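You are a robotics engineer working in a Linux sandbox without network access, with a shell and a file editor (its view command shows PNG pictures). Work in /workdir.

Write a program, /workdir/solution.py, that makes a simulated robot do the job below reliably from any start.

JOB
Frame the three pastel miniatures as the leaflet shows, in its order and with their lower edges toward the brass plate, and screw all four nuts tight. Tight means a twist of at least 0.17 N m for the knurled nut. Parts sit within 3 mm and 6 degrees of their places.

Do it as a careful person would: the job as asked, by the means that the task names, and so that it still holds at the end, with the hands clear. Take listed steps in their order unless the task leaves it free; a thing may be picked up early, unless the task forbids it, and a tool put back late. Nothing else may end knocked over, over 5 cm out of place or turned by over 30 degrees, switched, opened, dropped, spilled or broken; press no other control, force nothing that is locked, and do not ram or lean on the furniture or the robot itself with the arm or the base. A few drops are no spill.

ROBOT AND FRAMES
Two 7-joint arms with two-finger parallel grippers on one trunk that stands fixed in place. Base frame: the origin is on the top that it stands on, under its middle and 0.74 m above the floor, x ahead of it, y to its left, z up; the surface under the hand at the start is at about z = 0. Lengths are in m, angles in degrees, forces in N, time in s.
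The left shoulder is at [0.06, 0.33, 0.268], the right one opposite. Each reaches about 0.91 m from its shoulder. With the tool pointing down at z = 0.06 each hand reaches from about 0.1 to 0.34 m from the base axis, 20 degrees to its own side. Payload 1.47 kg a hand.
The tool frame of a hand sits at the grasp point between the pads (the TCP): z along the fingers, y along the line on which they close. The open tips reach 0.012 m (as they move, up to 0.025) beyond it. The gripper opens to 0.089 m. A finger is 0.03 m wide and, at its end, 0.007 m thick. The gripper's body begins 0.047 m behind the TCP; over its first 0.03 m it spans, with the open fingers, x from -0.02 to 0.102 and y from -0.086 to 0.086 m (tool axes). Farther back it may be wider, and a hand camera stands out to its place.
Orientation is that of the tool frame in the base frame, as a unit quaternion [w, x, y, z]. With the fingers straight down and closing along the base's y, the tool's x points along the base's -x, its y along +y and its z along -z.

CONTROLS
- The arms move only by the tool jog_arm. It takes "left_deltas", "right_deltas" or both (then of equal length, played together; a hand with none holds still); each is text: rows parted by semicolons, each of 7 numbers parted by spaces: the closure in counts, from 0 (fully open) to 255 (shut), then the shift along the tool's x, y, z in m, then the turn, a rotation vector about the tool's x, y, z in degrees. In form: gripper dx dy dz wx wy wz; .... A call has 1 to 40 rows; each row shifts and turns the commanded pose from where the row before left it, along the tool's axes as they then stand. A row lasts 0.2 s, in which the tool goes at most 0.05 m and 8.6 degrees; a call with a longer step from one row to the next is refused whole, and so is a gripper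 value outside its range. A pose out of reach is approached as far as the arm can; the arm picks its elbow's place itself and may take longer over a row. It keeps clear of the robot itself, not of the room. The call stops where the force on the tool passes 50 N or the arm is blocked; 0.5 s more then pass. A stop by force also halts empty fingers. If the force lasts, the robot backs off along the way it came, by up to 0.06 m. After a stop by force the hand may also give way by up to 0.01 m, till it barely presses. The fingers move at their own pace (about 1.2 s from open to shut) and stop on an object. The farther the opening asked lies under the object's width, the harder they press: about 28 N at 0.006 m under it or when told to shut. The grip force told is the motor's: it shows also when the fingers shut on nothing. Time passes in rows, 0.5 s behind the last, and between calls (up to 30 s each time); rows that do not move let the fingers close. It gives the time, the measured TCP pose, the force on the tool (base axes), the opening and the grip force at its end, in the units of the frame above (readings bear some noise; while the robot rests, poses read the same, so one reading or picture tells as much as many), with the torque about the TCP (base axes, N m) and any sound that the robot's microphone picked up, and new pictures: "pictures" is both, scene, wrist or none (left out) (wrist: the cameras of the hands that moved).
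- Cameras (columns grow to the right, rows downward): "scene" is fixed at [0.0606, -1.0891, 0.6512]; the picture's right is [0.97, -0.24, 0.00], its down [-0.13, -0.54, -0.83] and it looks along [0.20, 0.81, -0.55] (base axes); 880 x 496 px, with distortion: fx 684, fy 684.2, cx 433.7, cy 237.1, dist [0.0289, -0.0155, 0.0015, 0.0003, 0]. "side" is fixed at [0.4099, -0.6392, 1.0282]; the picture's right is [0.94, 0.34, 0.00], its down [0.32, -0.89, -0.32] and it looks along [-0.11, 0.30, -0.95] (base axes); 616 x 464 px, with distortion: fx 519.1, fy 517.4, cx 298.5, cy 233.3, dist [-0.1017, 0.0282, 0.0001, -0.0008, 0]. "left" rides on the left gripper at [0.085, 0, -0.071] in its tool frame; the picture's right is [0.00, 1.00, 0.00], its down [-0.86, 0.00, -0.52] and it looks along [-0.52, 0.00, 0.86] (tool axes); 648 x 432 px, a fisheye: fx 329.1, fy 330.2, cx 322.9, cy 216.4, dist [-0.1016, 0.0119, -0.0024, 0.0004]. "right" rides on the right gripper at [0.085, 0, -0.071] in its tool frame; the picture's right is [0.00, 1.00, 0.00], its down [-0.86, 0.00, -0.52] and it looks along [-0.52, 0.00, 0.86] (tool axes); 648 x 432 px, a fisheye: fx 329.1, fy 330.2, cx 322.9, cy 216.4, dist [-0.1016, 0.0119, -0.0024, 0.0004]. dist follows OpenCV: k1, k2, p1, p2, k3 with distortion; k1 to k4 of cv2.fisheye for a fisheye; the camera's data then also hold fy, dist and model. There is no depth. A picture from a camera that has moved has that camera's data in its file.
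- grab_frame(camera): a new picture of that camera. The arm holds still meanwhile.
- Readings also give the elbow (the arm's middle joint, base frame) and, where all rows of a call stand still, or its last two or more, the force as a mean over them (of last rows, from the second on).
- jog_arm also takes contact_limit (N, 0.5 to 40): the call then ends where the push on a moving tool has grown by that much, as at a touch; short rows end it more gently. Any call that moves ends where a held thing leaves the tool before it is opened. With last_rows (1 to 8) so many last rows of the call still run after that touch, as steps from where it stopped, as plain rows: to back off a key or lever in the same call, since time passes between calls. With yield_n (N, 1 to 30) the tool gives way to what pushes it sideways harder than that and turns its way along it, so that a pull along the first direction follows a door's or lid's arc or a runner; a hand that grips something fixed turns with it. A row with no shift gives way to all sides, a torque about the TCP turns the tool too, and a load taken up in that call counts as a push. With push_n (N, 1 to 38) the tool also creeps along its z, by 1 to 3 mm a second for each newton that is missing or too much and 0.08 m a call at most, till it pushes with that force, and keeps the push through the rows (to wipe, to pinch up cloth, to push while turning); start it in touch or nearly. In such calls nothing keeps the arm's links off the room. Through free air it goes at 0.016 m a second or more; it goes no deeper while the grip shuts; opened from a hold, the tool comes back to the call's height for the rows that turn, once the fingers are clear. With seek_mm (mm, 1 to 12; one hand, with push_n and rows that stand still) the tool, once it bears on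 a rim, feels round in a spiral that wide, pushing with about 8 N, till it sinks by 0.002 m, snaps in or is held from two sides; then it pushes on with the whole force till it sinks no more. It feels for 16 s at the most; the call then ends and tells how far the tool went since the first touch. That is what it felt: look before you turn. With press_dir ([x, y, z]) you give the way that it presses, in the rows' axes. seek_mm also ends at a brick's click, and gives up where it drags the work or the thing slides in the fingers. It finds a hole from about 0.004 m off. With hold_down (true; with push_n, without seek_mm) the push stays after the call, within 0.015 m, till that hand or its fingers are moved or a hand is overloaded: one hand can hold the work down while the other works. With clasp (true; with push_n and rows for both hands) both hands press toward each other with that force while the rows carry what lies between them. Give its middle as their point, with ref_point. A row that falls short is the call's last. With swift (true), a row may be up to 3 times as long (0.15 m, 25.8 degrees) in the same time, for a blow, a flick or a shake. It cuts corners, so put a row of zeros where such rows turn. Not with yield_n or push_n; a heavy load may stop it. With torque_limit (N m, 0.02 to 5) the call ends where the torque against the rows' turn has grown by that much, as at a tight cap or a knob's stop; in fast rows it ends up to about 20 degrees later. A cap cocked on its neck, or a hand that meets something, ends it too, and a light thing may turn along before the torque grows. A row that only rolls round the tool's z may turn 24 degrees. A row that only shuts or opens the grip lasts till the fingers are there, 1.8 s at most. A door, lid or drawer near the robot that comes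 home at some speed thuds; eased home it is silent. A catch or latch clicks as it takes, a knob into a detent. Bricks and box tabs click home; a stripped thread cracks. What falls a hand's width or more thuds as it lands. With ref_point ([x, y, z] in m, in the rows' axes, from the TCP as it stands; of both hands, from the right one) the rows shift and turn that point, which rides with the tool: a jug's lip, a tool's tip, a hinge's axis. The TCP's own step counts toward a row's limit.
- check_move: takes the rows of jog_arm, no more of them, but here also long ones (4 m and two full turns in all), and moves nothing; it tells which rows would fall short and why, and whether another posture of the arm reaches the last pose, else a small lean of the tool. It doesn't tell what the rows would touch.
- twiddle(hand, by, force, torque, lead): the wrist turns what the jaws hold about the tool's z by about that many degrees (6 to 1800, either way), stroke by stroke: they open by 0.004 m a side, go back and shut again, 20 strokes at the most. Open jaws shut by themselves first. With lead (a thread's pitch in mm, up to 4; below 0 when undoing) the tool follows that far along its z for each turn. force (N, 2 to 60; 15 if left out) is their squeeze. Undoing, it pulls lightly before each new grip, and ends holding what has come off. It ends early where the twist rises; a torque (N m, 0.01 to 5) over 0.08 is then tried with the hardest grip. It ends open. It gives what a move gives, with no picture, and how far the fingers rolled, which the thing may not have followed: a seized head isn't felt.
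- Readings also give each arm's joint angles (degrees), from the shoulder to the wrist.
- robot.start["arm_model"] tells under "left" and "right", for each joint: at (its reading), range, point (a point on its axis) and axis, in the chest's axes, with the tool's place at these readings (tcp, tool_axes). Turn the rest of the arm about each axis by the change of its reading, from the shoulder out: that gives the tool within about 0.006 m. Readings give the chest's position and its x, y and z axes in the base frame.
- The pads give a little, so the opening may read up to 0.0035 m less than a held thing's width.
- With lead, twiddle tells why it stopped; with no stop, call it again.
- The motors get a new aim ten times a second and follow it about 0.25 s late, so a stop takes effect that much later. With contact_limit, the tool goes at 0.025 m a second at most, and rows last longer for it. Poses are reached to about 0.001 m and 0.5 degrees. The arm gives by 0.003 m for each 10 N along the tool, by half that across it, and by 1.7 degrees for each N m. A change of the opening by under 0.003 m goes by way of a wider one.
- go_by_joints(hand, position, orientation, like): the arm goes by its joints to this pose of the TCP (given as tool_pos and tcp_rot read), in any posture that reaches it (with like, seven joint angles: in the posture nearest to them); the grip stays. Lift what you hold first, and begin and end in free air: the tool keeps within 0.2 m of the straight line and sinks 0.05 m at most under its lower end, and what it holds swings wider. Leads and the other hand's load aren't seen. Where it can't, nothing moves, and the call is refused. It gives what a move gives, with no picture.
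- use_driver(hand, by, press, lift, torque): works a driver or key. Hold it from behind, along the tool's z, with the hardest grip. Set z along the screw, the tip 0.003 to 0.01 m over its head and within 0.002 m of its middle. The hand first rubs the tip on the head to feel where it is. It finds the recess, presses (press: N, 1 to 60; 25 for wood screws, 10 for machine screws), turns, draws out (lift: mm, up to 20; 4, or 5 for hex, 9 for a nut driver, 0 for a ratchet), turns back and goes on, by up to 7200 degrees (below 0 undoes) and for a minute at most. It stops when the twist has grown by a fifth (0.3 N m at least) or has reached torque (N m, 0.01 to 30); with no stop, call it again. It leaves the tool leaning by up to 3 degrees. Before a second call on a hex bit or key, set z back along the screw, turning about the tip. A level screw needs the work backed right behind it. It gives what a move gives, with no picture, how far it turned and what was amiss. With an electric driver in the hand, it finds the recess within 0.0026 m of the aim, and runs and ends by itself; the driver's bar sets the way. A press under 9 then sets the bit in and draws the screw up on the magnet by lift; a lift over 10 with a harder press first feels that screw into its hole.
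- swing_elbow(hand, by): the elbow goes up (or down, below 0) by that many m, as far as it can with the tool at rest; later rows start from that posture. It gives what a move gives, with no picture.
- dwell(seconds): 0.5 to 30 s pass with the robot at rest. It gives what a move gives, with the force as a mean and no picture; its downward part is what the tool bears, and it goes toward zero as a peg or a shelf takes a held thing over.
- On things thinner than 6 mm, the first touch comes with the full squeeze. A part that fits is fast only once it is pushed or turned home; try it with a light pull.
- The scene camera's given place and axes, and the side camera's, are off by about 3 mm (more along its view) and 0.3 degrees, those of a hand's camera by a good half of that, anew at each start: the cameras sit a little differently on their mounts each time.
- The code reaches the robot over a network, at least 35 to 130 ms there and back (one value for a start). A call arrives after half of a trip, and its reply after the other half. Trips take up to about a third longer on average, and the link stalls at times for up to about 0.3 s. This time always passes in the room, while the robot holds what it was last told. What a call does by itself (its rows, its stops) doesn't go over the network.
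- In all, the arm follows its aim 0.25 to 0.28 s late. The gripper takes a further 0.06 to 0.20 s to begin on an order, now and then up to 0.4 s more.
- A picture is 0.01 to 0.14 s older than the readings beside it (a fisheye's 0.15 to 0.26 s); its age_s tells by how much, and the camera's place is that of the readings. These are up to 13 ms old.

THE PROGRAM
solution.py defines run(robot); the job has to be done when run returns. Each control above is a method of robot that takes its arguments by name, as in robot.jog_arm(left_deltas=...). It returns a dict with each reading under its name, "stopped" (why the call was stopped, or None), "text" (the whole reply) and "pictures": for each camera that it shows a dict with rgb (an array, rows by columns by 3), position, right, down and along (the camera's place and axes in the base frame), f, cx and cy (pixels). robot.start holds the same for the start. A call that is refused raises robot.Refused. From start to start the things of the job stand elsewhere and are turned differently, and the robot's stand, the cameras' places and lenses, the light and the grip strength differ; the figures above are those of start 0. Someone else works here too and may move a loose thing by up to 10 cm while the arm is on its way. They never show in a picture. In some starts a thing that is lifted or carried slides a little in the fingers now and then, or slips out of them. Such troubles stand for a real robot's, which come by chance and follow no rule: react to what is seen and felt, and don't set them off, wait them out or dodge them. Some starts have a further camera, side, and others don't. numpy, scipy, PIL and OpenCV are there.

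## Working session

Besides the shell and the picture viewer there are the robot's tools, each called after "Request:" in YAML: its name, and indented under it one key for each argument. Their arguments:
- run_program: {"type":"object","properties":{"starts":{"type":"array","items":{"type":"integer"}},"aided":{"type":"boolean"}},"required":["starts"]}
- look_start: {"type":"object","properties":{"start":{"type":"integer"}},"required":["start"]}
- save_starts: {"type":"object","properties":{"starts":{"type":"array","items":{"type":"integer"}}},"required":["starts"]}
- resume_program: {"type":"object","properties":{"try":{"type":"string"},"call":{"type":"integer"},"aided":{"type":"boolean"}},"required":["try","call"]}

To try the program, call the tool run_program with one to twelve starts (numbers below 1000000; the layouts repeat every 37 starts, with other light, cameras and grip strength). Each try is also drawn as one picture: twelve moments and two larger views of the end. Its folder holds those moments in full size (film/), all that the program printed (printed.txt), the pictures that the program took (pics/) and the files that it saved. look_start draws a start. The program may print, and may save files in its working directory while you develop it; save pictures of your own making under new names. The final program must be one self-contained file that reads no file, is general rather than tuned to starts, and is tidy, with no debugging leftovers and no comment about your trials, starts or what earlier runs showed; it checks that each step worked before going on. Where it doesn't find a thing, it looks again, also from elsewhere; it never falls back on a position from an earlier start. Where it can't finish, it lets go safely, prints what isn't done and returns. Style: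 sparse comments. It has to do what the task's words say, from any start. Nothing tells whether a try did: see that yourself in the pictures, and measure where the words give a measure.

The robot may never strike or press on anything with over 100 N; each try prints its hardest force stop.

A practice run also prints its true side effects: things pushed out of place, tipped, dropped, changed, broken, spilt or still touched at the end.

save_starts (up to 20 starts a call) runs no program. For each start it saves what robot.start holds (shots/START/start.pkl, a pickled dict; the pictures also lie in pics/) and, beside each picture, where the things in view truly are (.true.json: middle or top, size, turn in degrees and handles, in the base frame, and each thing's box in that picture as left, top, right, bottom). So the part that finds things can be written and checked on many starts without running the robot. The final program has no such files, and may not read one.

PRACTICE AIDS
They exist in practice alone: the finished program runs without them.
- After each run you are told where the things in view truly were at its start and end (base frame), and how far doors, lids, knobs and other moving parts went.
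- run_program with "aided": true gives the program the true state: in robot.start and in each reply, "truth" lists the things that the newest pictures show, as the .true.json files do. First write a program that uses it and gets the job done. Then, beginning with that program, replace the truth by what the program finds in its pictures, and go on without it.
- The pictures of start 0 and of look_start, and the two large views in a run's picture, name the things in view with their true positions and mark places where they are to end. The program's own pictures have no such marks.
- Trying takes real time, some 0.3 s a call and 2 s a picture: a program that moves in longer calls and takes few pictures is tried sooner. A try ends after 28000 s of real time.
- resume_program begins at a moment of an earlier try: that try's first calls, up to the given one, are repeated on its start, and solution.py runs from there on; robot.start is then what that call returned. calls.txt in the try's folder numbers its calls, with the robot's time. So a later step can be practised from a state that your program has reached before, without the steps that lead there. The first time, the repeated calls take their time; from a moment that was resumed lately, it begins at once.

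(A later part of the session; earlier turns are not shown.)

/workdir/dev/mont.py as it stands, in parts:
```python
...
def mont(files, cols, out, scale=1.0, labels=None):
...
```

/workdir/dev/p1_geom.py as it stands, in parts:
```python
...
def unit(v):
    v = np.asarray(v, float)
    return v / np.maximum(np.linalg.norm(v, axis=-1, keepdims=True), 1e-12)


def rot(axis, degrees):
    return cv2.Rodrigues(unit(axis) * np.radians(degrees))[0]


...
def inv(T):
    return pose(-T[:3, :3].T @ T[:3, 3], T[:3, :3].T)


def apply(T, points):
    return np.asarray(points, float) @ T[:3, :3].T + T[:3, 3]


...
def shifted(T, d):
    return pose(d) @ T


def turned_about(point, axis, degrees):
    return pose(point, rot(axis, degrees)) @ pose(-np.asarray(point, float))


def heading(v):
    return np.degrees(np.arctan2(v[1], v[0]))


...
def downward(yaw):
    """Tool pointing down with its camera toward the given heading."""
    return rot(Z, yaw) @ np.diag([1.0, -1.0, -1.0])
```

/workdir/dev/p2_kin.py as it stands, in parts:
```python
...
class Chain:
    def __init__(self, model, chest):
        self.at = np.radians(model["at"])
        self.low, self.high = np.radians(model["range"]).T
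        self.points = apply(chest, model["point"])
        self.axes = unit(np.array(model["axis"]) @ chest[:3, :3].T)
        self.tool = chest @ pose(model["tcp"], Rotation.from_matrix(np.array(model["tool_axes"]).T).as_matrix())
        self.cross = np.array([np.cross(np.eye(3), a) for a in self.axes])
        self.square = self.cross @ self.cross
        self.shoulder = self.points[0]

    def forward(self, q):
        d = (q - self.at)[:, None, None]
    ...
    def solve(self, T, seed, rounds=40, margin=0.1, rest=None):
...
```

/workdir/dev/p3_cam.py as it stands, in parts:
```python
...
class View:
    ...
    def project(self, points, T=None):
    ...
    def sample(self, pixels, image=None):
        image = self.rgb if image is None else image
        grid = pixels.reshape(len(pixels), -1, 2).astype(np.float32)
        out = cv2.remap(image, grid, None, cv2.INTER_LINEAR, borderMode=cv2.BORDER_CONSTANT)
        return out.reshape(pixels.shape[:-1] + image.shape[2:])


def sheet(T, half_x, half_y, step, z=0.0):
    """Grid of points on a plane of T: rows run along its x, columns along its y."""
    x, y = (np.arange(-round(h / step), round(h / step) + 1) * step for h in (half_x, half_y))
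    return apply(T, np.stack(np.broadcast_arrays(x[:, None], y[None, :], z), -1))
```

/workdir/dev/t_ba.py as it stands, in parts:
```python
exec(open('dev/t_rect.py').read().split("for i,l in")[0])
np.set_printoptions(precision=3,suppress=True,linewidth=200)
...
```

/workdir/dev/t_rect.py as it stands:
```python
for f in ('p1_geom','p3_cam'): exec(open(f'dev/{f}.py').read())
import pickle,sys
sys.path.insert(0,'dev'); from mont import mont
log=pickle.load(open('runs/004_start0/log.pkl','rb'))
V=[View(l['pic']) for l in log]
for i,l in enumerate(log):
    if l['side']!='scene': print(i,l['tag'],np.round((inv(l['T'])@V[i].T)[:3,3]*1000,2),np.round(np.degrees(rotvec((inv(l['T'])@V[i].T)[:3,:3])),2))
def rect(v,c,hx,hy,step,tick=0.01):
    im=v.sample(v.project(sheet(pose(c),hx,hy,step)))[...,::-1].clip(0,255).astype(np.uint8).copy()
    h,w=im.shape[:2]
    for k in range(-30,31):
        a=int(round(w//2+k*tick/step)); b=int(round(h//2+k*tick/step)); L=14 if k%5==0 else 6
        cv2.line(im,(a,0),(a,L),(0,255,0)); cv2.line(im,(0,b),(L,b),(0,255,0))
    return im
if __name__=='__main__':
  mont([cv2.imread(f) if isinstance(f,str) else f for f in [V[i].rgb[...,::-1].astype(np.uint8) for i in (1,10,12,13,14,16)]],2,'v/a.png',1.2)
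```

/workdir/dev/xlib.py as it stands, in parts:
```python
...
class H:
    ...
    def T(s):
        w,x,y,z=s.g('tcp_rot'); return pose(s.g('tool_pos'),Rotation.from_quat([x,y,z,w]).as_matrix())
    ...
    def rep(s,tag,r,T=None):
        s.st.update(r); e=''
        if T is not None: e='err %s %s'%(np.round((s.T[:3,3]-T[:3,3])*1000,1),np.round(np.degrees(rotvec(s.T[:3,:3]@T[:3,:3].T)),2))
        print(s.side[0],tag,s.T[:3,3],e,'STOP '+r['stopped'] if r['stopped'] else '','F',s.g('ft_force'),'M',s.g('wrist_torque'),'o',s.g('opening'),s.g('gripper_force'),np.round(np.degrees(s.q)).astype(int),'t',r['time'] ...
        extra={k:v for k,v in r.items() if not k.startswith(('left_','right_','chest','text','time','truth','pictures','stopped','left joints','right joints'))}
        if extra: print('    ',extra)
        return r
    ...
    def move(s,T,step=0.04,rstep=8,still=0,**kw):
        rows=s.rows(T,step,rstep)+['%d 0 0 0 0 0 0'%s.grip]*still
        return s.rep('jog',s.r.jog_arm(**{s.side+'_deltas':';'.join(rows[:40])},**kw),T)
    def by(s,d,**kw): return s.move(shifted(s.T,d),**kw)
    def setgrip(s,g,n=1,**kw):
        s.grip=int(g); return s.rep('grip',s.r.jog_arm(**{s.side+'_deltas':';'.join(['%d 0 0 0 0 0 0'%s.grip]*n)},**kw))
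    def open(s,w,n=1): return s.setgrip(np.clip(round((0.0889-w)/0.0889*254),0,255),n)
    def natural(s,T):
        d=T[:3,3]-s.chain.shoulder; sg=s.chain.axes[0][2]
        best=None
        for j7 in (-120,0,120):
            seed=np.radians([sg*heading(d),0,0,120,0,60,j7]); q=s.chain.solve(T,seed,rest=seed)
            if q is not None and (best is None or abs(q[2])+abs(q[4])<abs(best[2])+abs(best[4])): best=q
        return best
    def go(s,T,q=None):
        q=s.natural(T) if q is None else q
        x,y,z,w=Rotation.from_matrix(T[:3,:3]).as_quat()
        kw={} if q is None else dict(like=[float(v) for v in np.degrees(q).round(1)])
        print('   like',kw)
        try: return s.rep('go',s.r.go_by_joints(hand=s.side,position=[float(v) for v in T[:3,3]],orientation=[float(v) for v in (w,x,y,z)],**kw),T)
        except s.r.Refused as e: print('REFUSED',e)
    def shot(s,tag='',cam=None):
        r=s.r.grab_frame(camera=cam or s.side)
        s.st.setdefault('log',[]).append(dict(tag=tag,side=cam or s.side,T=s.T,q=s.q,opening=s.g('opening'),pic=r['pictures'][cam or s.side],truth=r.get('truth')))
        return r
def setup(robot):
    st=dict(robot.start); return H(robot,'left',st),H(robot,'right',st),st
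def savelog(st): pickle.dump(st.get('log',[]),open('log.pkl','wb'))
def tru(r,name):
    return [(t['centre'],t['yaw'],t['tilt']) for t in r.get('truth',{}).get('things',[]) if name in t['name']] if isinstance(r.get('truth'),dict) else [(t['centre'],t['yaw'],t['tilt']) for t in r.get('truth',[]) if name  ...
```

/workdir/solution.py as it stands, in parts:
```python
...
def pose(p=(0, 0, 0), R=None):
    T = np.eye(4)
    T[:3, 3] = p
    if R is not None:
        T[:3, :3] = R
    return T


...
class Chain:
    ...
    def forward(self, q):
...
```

View /workdir/v/a.png

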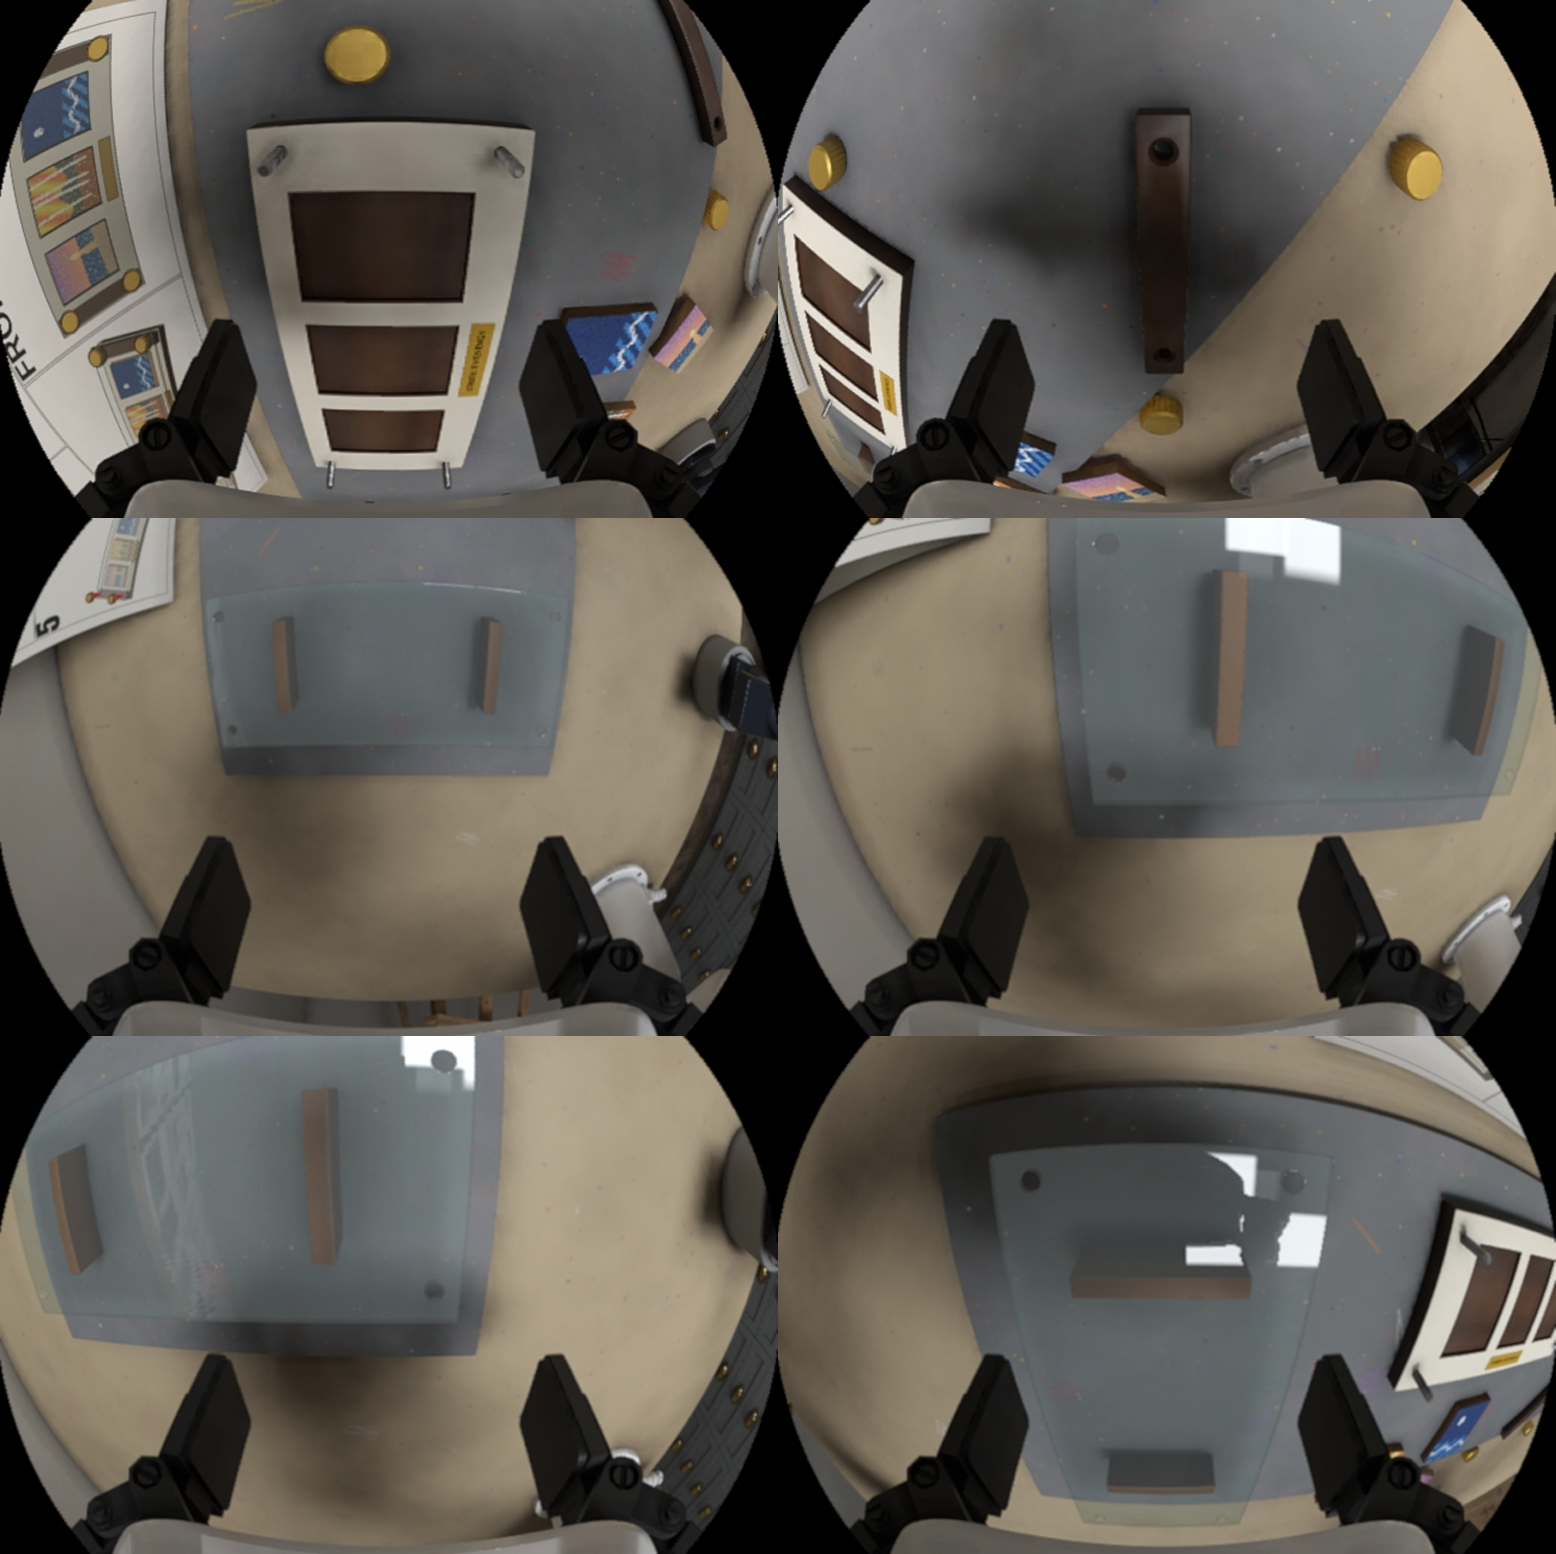

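```bash
cd /workdir; python3 - <<'E'
s=open('dev/t_rect.py').read()
r=s[s.index('def rect'):s.index("if __name__")]
open('dev/rectfn.py','w').write(r)
t=open('dev/t_m.py').read().replace("ims=[]","ims=[]; exec(open('dev/rectfn.py').read())")
open('dev/t_m.py','w').write(t)
E
python3 dev/t_m.py && echo ok
```

```text
[0.423 0.011 0.831] [ 85.616  -0.291 -69.936]
ok
```

View /workdir/v/a.png

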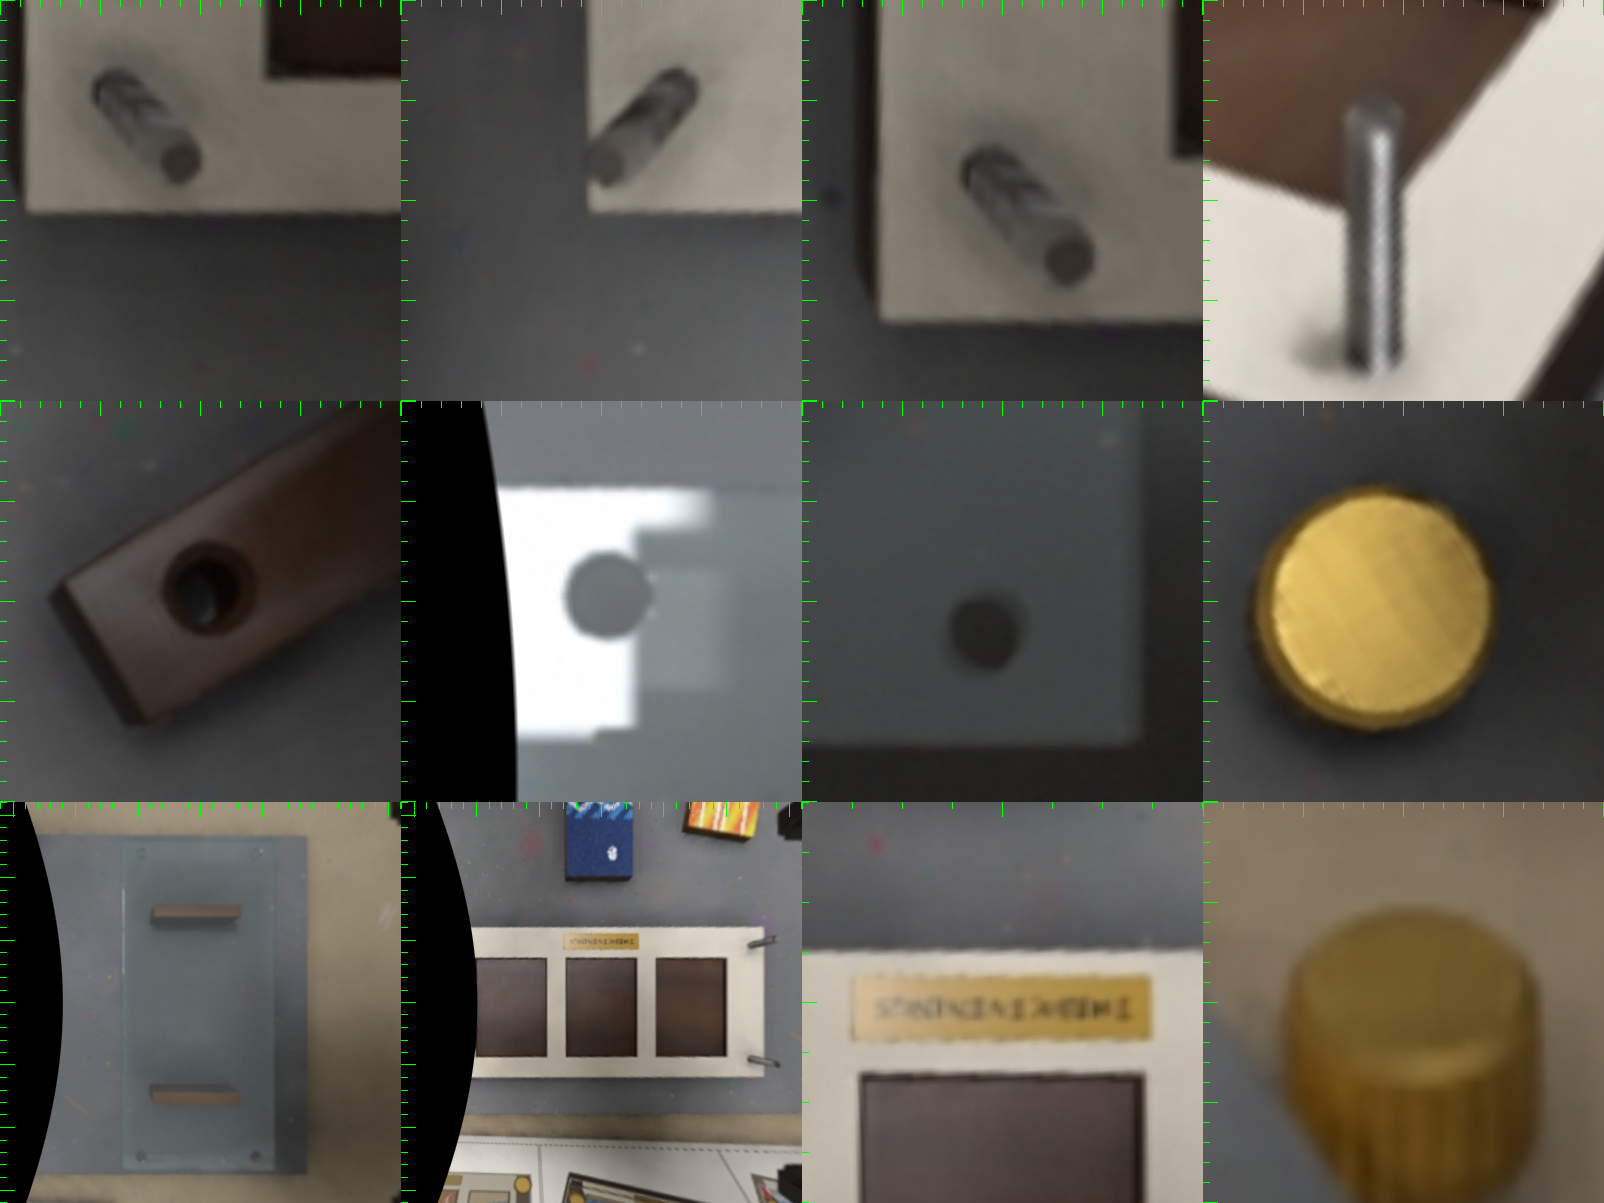

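```bash
cd /workdir
cat > dev/t_mast.py <<'E'
for f in ('p1_geom','p2_kin','p3_cam'): exec(open(f'dev/{f}.py').read())
import pickle,sys
sys.path.insert(0,'dev'); from mont import mont
ims=[]
def grid(v,T,hx,hy,step):
    im=v.sample(v.project(sheet(T,hx,hy,step)))[...,::-1].clip(0,255).astype(np.uint8).copy(); h,w=im.shape[:2]
    o=im.copy()
    for k in range(-30,31):
        a=int(round(w//2+k*0.1/step)); b=int(round(h//2+k*0.1/step))
        cv2.line(o,(a,0),(a,h),(0,255,0)); cv2.line(o,(0,b),(w,b),(0,255,0))
    return cv2.addWeighted(im,0.7,o,0.3,0)
for s,cam in ((1,'scene'),(6,'scene'),(7,'side'),(11,'side')):
    d=pickle.load(open(f'shots/{s}/start.pkl','rb')); v=View(d['pictures'][cam])
    ims.append(grid(v,pose([0,0,0.4],np.c_[-Z,X,np.cross(-Z,X)]),0.5,0.3,0.0016))
mont(ims,4,'v/a.png',1)
ims=[]
for s,cam in ((2,'scene'),(4,'scene'),(1,'scene'),(3,'side')):
    d=pickle.load(open(f'shots/{s}/start.pkl','rb')); v=View(d['pictures'][cam]); im=v.rgb[...,::-1].astype(np.uint8).copy()
    chest=pose(d['chest position'],np.array(d['chest axes']).T)
    for h in ('left','right'):
        c=Chain(d['arm_model'][h],chest); T,p,a=c.forward(c.at)
        P=np.vstack([[*p[0,:2],0],p,T[:3,3]]); u=v.project(P).astype(int)
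        for i in range(len(u)-1): cv2.line(im,tuple(u[i]),tuple(u[i+1]),(0,0,255),1)
        for i in (1,3,5):
            w=v.project([p[i],p[i]+0.1*a[i]]).astype(int); cv2.arrowedLine(im,tuple(w[0]),tuple(w[1]),(255,0,0),2)
    ims.append(im)
mont(ims,2,'v/b.png',0.9)
E
python3 dev/t_mast.py
```

```text
(no output)
```

View /workdir/v/a.png

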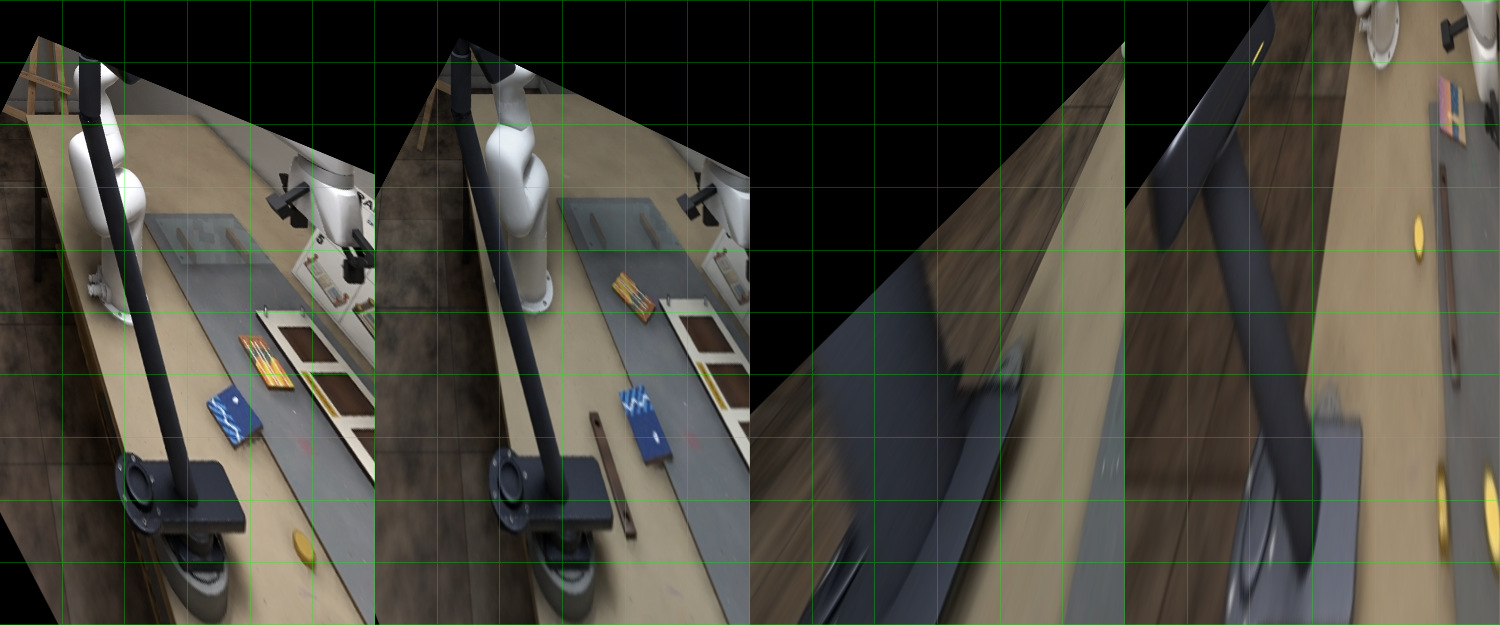

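View /workdir/v/b.png

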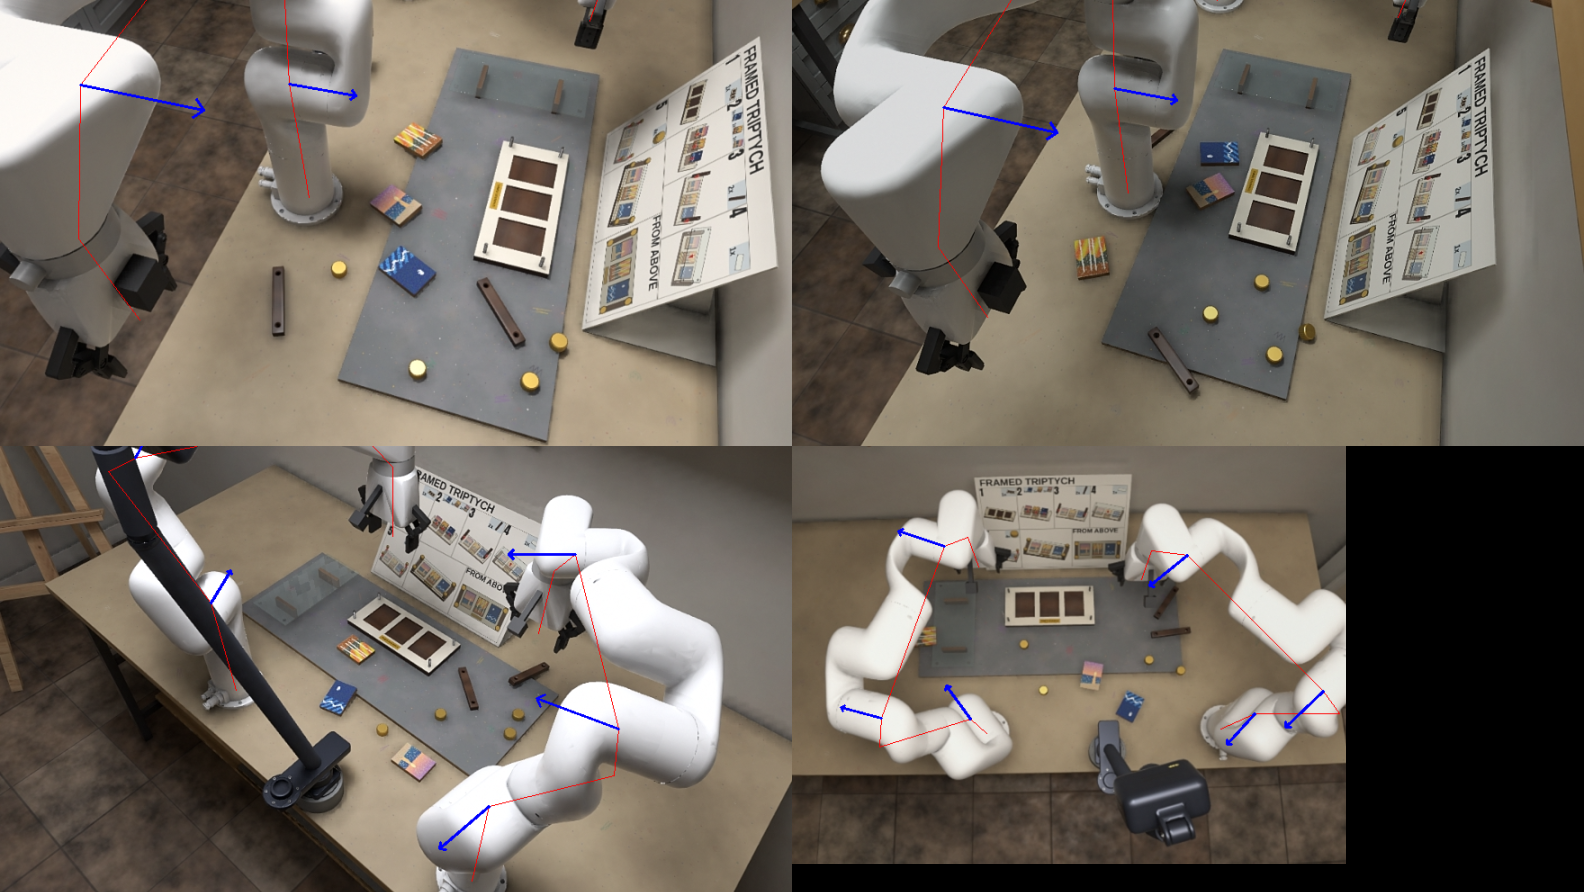

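```bash
cd /workdir; cat > dev/p0_const.py <<'E'

# Lengths in m. A part's frame sits in the middle of its top face; the frame back's on top of its mat,
# x along the row of windows, y away from the brass plate.
BOARD_TOP, MAT_TOP, STUD_TOP = 0.010, 0.022, 0.050
SIZE = {"miniature": (0.054, 0.076, 0.011), "bar": (0.018, 0.116, 0.013),
        "nut": (0.025, 0.025, 0.016), "pane": (0.26, 0.12, 0.004)}
WINDOW_X, WINDOW_Y, WINDOW_DEPTH = (-0.072, 0.0, 0.072), 0.004, 0.003
STUD_X, STUD_Y = 0.119, 0.0455
OPEN = 0.0889
E
python3 - <<'E'
s=open('/workdir/dev/p2_kin.py').read()
s=s.replace('''        self.shoulder = self.points[0]
''','''        self.shoulder = self.points[0]
        self.mirror = np.sign(self.axes[0][2])
''')
s+='''    def balls(self, q):
        """The links, from the foot to the wrist, as rows of x, y, z, radius."""
        T, p, a = self.forward(q)
        up, fore, side = unit(p[2] - p[1]), self.mirror * a[4], self.mirror * a
        wrist = p[5] + np.cross(T[:3, 2], np.cross(p[6] - p[5], T[:3, 2]))
        bend = p[5] - 0.19 * fore
        return np.vstack([
            capsule(p[0] - 0.26 * Z, p[0], 0.055, 7), capsule(p[1], p[1] + 0.06 * side[1], 0.062, 2),
            capsule(p[1] + 0.06 * side[1] + 0.07 * up, p[2], 0.06, 5), capsule(p[3], p[3] - 0.07 * side[3], 0.058, 2),
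            capsule(p[3] - 0.07 * side[3], bend, 0.055, 4), capsule(bend, p[5] - 0.045 * side[5], 0.045, 6),
            capsule(p[5], wrist, 0.046, 3), capsule(wrist, T[:3, 3] - 0.16 * T[:3, 2], 0.043, 3)])


def capsule(a, b, radius, n):
    return np.c_[np.linspace(a, b, n), np.full(n, radius)]


def linkage(opening):
    return np.arcsin((np.clip(opening, 0, OPEN) / 2 - 0.009) / 0.055)


def reach(opening):
    """How far the finger tips stand out beyond the TCP."""
    return 0.055 * np.cos(linkage(opening)) - 0.0298


def hand_balls(opening):
    """Fingers, gripper body and camera in the tool frame."""
    tip, pad, knee = reach(opening), opening / 2, linkage(opening) + 0.452
    half = [capsule([-0.0115, pad + 0.0035, tip - back], [0.0115, pad + 0.0035, tip - back], 0.0035, 5)
            for back in (0.0035, 0.009, 0.015)]
    half += [capsule([-0.008, pad + 0.007, tip - back], [0.008, pad + 0.007, tip - back], 0.007, 3)
             for back in (0.024, 0.034)]
    half.append(capsule([-0.008, pad + 0.018, tip - 0.05], [0.008, pad + 0.018, tip - 0.05], 0.011, 2))
    y, z = 0.035 + 0.0503 * np.sin(knee), 0.0503 * np.cos(knee) - 0.0909
    half.append(capsule([-0.01, y, z], [0.01, y, z], 0.0065, 3))
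    half.append(capsule([0, 0.016, -0.1], [0, 0.008, -0.15], 0.037, 3))
    half = np.vstack(half)
    return np.vstack([half, half * [1, -1, 1, 1], capsule([0.089, 0, -0.078], [0.045, 0, -0.14], 0.019, 4),
                      [[0.089, 0.008, -0.075, 0.019], [0.089, -0.008, -0.075, 0.019], [-0.05, 0, -0.15, 0.028]]])


def placed(T, balls):
    return np.c_[apply(T, balls[:, :3]), balls[:, 3]]


def box(T, size):
    """A box that hangs from the top face at T."""
    half = np.array(size) / 2
    return inv(T @ pose([0, 0, -half[2]])), half


def room_to_boxes(balls, boxes):
    least = np.inf
    for back, half in boxes:
        d = np.abs(apply(back, balls[:, :3])) - half
        least = min(least, (np.linalg.norm(np.maximum(d, 0), axis=1) + np.minimum(d.max(1), 0) - balls[:, 3]).min())
    return least


def room_to_balls(a, b):
    return (np.linalg.norm(a[:, None, :3] - b[None, :, :3], axis=2) - a[:, None, 3] - b[None, :, 3]).min()


MAST = np.vstack([capsule([0, 0, 0.1], [-0.155, 0, 0.72], 0.022, 22), [[0.012, 0, 0.01, 0.052], [-0.1, 0, 0.9, 0.15]],
                  capsule([-0.09, 0, 0.09], [0.06, 0, 0.09], 0.035, 6)])

'''
open('/workdir/dev/p2_kin.py','w').write(s)
E
cat > dev/t_pane.py <<'E'
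for f in ('p1_geom','p0_const','p2_kin'): exec(open(f'dev/{f}.py').read())
import pickle,time
np.set_printoptions(precision=3,suppress=True,linewidth=160)
d=pickle.load(open('shots/0/start.pkl','rb'))
chest=pose(d['chest position'],np.array(d['chest axes']).T)
C={h:Chain(d['arm_model'][h],chest) for h in ('left','right')}
LAY={'A':(0.428,-0.25,-90),'A2':(0.428,-0.2,-90),'A3':(0.428,-0.3,-90),'A4':(0.328,-0.25,-90),'B':(0.428,0.15,-90),'B2':(0.428,0.25,-90),'C':(0.55,-0.228,-45)}
def grip(phi,e,flip,g=0.016):
    z=np.array([np.sin(np.radians(phi)),np.cos(np.radians(phi)),0]); y=-Z*flip; x=np.cross(y,z)
    return pose(np.array([e,-0.06,-0.002])+z*(g-0.0246),np.c_[x,y,z])
def clear(h,q,F):
    c=C[h]; b=c.balls(q); T=c.forward(q)[0]; hb=placed(T,hand_balls(0.004)); o=C['left' if h=='right' else 'right']
    ob=np.vstack([MAST,capsule(o.shoulder*[1,1,0],o.shoulder,0.06,7),[[*o.shoulder,0.11]]])
    mov=np.vstack([b[14:],hb]); loc=apply(inv(F),mov[:,:3])
    leaf=np.where(np.abs(loc[:,0])<0.28+mov[:,3],(0.11+0.72*(mov[:,2])-loc[:,1])*0.81,1)-mov[:,3]
    return min(room_to_balls(mov,ob),room_to_balls(np.vstack([b[22:],hb]),b[:13]),(b[9:,2]-b[9:,3]).min()-0.01,leaf.min(),(0.31-loc[:,1]-mov[:,3]).min())
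rng=np.random.default_rng(0)
def sols(h,T,F,n=10):
    c=C[h]; out=[]
    for j5 in (-110,-60,0,60,110):
      for j7 in (-90,90):
        w=T[:3,3]-0.25*T[:3,2]-c.shoulder
        seed=np.radians([c.mirror*heading(w),10,0,130,j5,40,j7]); q=c.solve(T,seed,rounds=30)
        if q is not None: out.append((clear(h,q,F),q))
    return sorted(out,key=lambda t:-t[0])
if __name__=='__main__':
 for name,(x,y,a) in LAY.items():
  F=pose([x,y,MAT_TOP],rot(Z,a)); P=F@pose([-0.275,-0.055,0.02],rot(Z,-90))
  pick=P@turned_about([0,0.035,-0.004],X,-14); put=F@pose([0,0,0.017])@turned_about([0,0.06,-0.004],X,-14)
  for h in ('left','right'):
    row=[]
    for phi in (-50,-35,-20,0,20,35,50):
      best=-1
      for flip in ((1,-1) if abs(phi)<=20 else (np.sign(phi),)):
        G=grip(phi,0,flip); a_=sols(h,pick@G,F)
        b_=sols(h,put@G,F) if a_ else []
        if a_ and b_: best=max(best,min(a_[0][0],b_[0][0]))
      row.append(round(best*1000))
    print(name,h,row,flush=True)
E
time python3 dev/t_pane.py
```

```text
A left [-1000, -1000, -38, -15, 39, 43, 36]
A right [24, 9, -27, -1000, -1000, -1000, -1000]
A2 left [-1000, -33, -23, 15, 48, 43, 36]
A2 right [0, -24, -1000, -1000, -1000, -1000, -1000]
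A3 left [-1000, -1000, -1000, -35, 9, 43, 36]
A3 right [36, 27, -36, -1000, -1000, -1000, -1000]
A4 left [-1000, -1000, -82, -38, 13, 26, -4]
A4 right [-22, -37, -75, -1000, -1000, -1000, -1000]
B left [36, 31, 26, 51, 22, 11, 36]
B right [-1000, -1000, -1000, -1000, -1000, -1000, -1000]
B2 left [36, 43, 48, 2, -27, 9, 36]
B2 right [-1000, -1000, -1000, -1000, -1000, -1000, -1000]
C left [-1000, -1000, -1000, -1000, -1000, 43, 36]
C right [-23, -59, -14, 34, 48, 43, 36]
real	0m24.621s
user	0m24.296s
sys	0m0.252s
```

```bash
cd /workdir
cat > dev/xlib2.py <<'E'
import sys
_log=open('log.txt','w')
def print(*a,**k):
    s=' '.join(str(x) for x in a)
    s=re.sub(r'stopped in row (\d+) \(\w+ hand\): the force on the tool changed by as much as was asked; the commanded pose now lies on the row.s line, as far along as the tool got',r'TOUCH\1',s)
    _log.write(s+'\n'); _log.flush()
def settle(h,T,**kw):
    h.move(T,still=1,**kw); return h.move(T,still=2)
def counts(w): return int(np.clip(round((OPEN-w)/0.0003496),0,255))
def path(h,keys,**kw):
    rows=[]; T0=h.T
    for T,w in keys:
        h.grip=counts(w); rows+=h.rows(T,T0=T0); T0=T
    for i in range(0,len(rows),40):
        r=h.rep('path',h.r.jog_arm(**{h.side+'_deltas':';'.join(rows[i:i+40])},**kw),T)
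        if r['stopped']: break
    return r
def spatula(P,phi,dip,w,d,e=0.0):
    f=1 if phi>=0 else -1
    z=np.array([np.sin(np.radians(phi)),np.cos(np.radians(phi)),0]); y=-Z*f; x=np.cross(y,z)
    R=rot(np.cross(Z,z),dip)@np.c_[x,y,z]
    return P@pose([e-f*0.015/np.cos(np.radians(phi)),-0.06,-0.004],R)@pose([0.015,-f*w/2,d-reach(w)])
def blend(keys,n):
    keys=np.array(keys,float)
    return np.vstack([np.linspace(a,b,m+1)[1:] for a,b,m in zip(keys,keys[1:],n)])
def grasp_put(h,kind,Tp,Tt,tag,across=0):
    w,l,t=SIZE[kind]; lift={'miniature':0.0045,'bar':0.003,'nut':0.004}[kind]
    best=None
    for a in (90,-90):
        G=pose([0,0,-t+lift+reach(w)],downward(a)); q1=h.natural(shifted(Tp@G,[0,0,0.05])); q2=h.natural(shifted(Tt@G,[0,0,0.05]))
        if q1 is None or q2 is None: continue
        c=max(abs(q1[6]),abs(q2[6]))+abs(q1[2])+abs(q2[2])
        if best is None or c<best[0]: best=c,G
    G=best[1]
    h.go(shifted(Tp@G,[0,0,0.12])); h.open(min(w+0.024,OPEN)); h.move(shifted(Tp@G,[0,0,0.05]),still=2); h.shot('pre '+tag)
    h.move(shifted(Tp@G,[0,0,0.015])); settle(h,Tp@G,step=0.01); h.setgrip(counts(w-0.01),3); h.shot('held '+tag)
    G=inv(Tp)@h.T
    Gc=G.copy(); 
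    h.by([0,0,0.1]); h.go(shifted(Tt@G,[0,0,0.12]))
    up={'miniature':0.015,'bar':0.036,'nut':0.018}[kind]
    settle(h,shifted(Tt@G,[0,0,up])); h.shot('over '+tag)
    return G
E
cat > dev/e4.py <<'E'
def run(robot):
    L,R,st=setup(robot); h=L
    F=pose([0.428,0.15,MAT_TOP],rot(Z,-90))
    R.go(pose([0.3,-0.55,0.3],downward(-40)))
    h.go(F@pose([0,-0.03,0.15],downward(180))); h.setgrip(255,3)
    for p in ([0.036,0.0],[0,0],[-STUD_X,-STUD_Y]):
        h.move(F@pose([*p,0.065],downward(180))); h.by([0,0,-0.05],step=0.0015,contact_limit=3); h.by([0,0,0.04])
    h.by([0,0,0.08])
    for k,(n,x,y,z,a) in enumerate([('sunset',0.141,-0.219,0.011,31),('birch',0.324,0.313,0.021,3),('moonlight',0.225,0.019,0.021,-57)]):
        Tt=F@pose([WINDOW_X[k],WINDOW_Y,0.008])
        G=grasp_put(h,'miniature',pose([x,y,z],rot(Z,a)),Tt,n)
        h.by([0,0,-0.02],step=0.002,contact_limit=4); print('   miss z',(h.T@inv(G)-Tt)[:3,3]*1000)
        h.open(0.061); h.by([0,0,0.08],still=2); r=h.shot('done '+n); print(tru(r,n))
    for k,(x,y,a) in enumerate([(0.378,-0.2,-7),(0.502,-0.085,-169)]):
        Tt=F@pose([STUD_X*(2*k-1),0,0.013])
        G=grasp_put(h,'bar',pose([x,y,0.023],rot(Z,a)),Tt,'bar')
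        h.by([0,0,-0.042],step=0.002,contact_limit=8); print('   miss z',(h.T@inv(G)-Tt)[:3,3]*1000)
        h.open(0.024); h.by([0,0,0.08],still=2); r=h.shot('done bar'); print(tru(r,'bar'),tru(r,'back'))
    h.go(pose([0.4,0.5,0.25],downward(0)))
    savelog(st)
E
cat > dev/mk.sh <<'E'
cd /workdir; cat dev/p1_geom.py dev/p0_const.py dev/p2_kin.py dev/p3_cam.py dev/xlib.py dev/xlib2.py "$@" > solution.py; python3 -m py_compile solution.py
E
sh dev/mk.sh dev/e4.py
```

```text
(no output)
```

Request:
run_program:
  starts: [32]
  aided: true

```text
start 32: the program ran to its end; ended at 152 s after 104 calls; force stops 0; side effects: none; picture: runs/006_start32/film.png
truly, at the start (base frame, m): sunset miniature middle [0.141, -0.219, 0.006], turned 31.0 degrees; birch miniature middle [0.324, 0.313, 0.016], turned 3.0 degrees; moonlight miniature middle [0.225, 0.019, 0.016], turned -57.0 degrees; spacer bar middle [0.502, -0.085, 0.017], turned -169.0 degrees; spacer bar middle [0.378, -0.2, 0.017], turned -7.0 degrees; acrylic pane middle [0.373, 0.425, 0.04], turned 0.0 degrees; knurled nut middle [0.355, -0.066, 0.018], turned -63.0 degrees; knurled nut middle [0.435, -0.12, 0.018], turned 153.0 degrees; knurled nut middle [0.25, -0.18, 0.018], turned 118.0 degrees; knurled nut middle [0.31, -0.088, 0.018], turned 172.0 degrees; frame back middle [0.428, 0.15, 0.03], turned -90.0 degrees; framing work board middle [0.373, 0.15, 0.019], turned -90.0 degrees; leaflet middle [0.645, 0.113, 0.133], turned -90.0 degrees
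truly, at the end (base frame, m): sunset miniature middle [0.141, -0.219, 0.006], turned 31.0 degrees; birch miniature middle [0.432, 0.154, 0.028], turned -90.0 degrees; moonlight miniature middle [0.432, 0.082, 0.028], turned -90.0 degrees; spacer bar middle [0.463, -0.139, 0.017], turned -173.0 degrees; spacer bar middle [0.428, 0.273, 0.032], turned -91.0 degrees; acrylic pane middle [0.373, 0.425, 0.04], turned 0.0 degrees; knurled nut middle [0.355, -0.066, 0.018], turned -63.0 degrees; knurled nut middle [0.435, -0.12, 0.018], turned 153.0 degrees; knurled nut middle [0.25, -0.18, 0.018], turned 118.0 degrees; knurled nut middle [0.31, -0.088, 0.018], turned 172.0 degrees; frame back middle [0.428, 0.154, 0.03], turned -90.0 degrees; framing work board middle [0.373, 0.15, 0.019], turned -90.0 degrees
```

```bash
cd /workdir; D=$(ls -d runs/* | tail -1); echo $D; grep -E "TOUCH|STOP|miss|^\[|REF|grip" $D/log.txt | cut -c1-170; tail -1 $D/calls.txt
```

```text
runs/006_start32
l grip [0.3977 0.1501 0.1722]   F [-0.8, -0.2, -0.5] M [0.02, 0.0, 0.04] o 0.0 22.5 [ 26 -12   2 140   0  53 118] t 11.8
l jog [0.4284 0.1139 0.0494] err [-0.4  0.7 12. ] [ 0.08 -0.08 -0.  ] STOP TOUCH27 F [-1.5, -0.6, 0.3] M [-0.05, 0.02, 0.03] o 0.0 22.4 [ 27  10   3 138  -1  32 121] t 19
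l jog [0.4283 0.1496 0.0465] err [ 1.   0.7 10.8] [0.16 0.   0.16] STOP TOUCH29 F [0.0, 0.7, 0.9] M [-0.01, 0.0, 0.0] o 0.0 22.3 [ 24   8   2 142   0  30 116] t 27.4
l jog [0.3826 0.2689 0.0745] err [ 1.4 -0.2 38.2] [ 0.08 -0.08  0.08] STOP TOUCH10 F [-0.2, -0.1, -0.1] M [0.02, 0.01, -0.01] o 0.0 22.6 [ 16 -10  -6 157  -2  33 102] t 3
REFUSED it found no way there; nothing moved
l grip [0.3852 0.2678 0.1947]   F [0.1, -0.2, -0.6] M [-0.03, 0.03, -0.01] o 0.078 0.1 [ 15 -25  -4 147  -2  58 102] t 36.3
l grip [ 0.1642 -0.1766  0.0869]   F [-0.1, 1.0, -0.3] M [0.0, 0.0, -0.01] o 0.0442 0.1 [-43 -41 114 113  46  57 166] t 44.6
   miss z [-0.0893  1.3169 -6.0772]
l grip [0.4568 0.1813 0.0995]   F [0.1, 0.2, -0.5] M [-0.02, -0.01, -0.01] o 0.0606 0.1 [ 19   3   2 137  -1  40  19] t 56.4
[([0.141, -0.219, 0.006], 31.0, 0)]
l grip [0.3237 0.3129 0.1569]   F [0.1, -0.3, 0.5] M [-0.02, 0.02, -0.02] o 0.0778 0.1 [  6 -38  -3 162  -2  56  98] t 61.8
l grip [0.3232 0.3137 0.0371]   F [0.1, 0.5, 0.6] M [0.0, -0.01, -0.01] o 0.0541 25.2 [  6 -15  -2 171  -2  24  98] t 68.5
l jog [0.4335 0.1505 0.0511] err [ 0.9 -0.7 10.6] [-0.57  0.   -0.  ] STOP TOUCH7 F [-0.3, -0.2, -0.4] M [0.02, -0.05, -0.01] o 0.0541 25.6 [ 24   8   1 141   0  31  25] 
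   miss z [ 0.7802 -0.3455  5.0032]
l grip [0.4331 0.1516 0.0511]   F [0.3, 0.3, -1.2] M [-0.02, 0.05, -0.03] o 0.061 0.1 [ 24   8   1 141   0  31  25] t 77.6
[([0.432, 0.151, 0.028], -90.0, 0)]
l grip [0.2249 0.019  0.1563]   F [0.8, -0.3, 0.4] M [-0.03, -0.01, -0.01] o 0.0781 0.0 [ 62 -17   0 147   0  50  95] t 82.6
l grip [0.2246 0.0182 0.037 ]   F [0.1, -0.3, 0.1] M [-0.01, 0.02, -0.05] o 0.0541 25.4 [ 61   2   1 153   0  26  95] t 89.3
l jog [0.4327 0.0773 0.0516] err [ 1.5 -0.2 10.2] [-0.   -0.11 -0.  ] STOP TOUCH6 F [1.2, -0.5, 0.0] M [-0.02, -0.03, -0.03] o 0.0541 25.3 [ 46  14 -12 133   4  34  31] t
   miss z [ 1.5169 -0.2121  5.6033]
l grip [0.4328 0.0773 0.0516]   F [-0.5, 0.4, 0.9] M [-0.02, 0.01, -0.01] o 0.0612 0.2 [ 46  14 -12 132   5  34  30] t 98.4
[([0.434, 0.078, 0.029], -91.0, 2)]
l grip [ 0.3779 -0.2002  0.1577]   F [0.7, 0.4, -0.5] M [-0.04, -0.03, 0.05] o 0.0423 0.1 [ 62  32  -4  84   2  64 141] t 104.2
l grip [ 0.378  -0.2004  0.0384]   F [-0.2, 0.3, 0.3] M [0.0, 0.01, -0.01] o 0.0181 25.2 [ 62  42  -4  90   3  49 140] t 112.4
l jog [0.4289 0.2673 0.0782] err [ 0.3 -1.3 34.2] [-0.   -0.11 -0.  ] STOP TOUCH7 F [0.2, -0.3, 0.1] M [0.0, 0.01, -0.02] o 0.0181 25.2 [  9  -2   1 148   0  35  10] t 12
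   miss z [ 1.2768 -1.6457 27.7995]
l grip [0.4292 0.2663 0.0783]   F [-0.7, -0.1, -0.7] M [0.03, 0.0, 0.0] o 0.0245 0.1 [  9  -2   1 148   0  35  10] t 124.3
[([0.502, -0.085, 0.017], -169.0, 0), ([0.428, 0.269, 0.032], -91.0, 0)] [([0.428, 0.15, 0.03], -90.0, 0)]
l grip [ 0.5021 -0.0857  0.158 ]   F [0.9, -0.1, -0.4] M [0.03, 0.0, 0.0] o 0.0423 0.1 [ 39  30   5  88  -3  62 -34] t 129.2
l grip [ 0.5016 -0.0849  0.038 ]   F [-0.6, 0.5, 0.5] M [-0.01, -0.02, 0.01] o 0.0083 0.0 [ 39  39   5  94  -5  47 -33] t 135.9
l jog [0.4289 0.0314 0.0498] err [0.9 1.2 5.1] [0.11 0.   0.  ] STOP TOUCH21 F [-0.8, 0.6, 0.4] M [0.02, -0.01, -0.01] o 0.0083 0.1 [ 42  18  -2 127   1  35  38] t 147.0
   miss z [ 1.0521  0.8141 -0.1992]
l grip [0.4287 0.0304 0.0504]   F [1.5, -2.3, 1.4] M [-0.05, -0.03, -0.04] o 0.0241 0.0 [ 42  17  -2 128   1  35  38] t 148.2
[([0.463, -0.139, 0.017], -173.0, 0), ([0.428, 0.273, 0.032], -91.0, 0)] [([0.428, 0.154, 0.03], -90.0, 0)]
103 152.2 s go_by_joints
```

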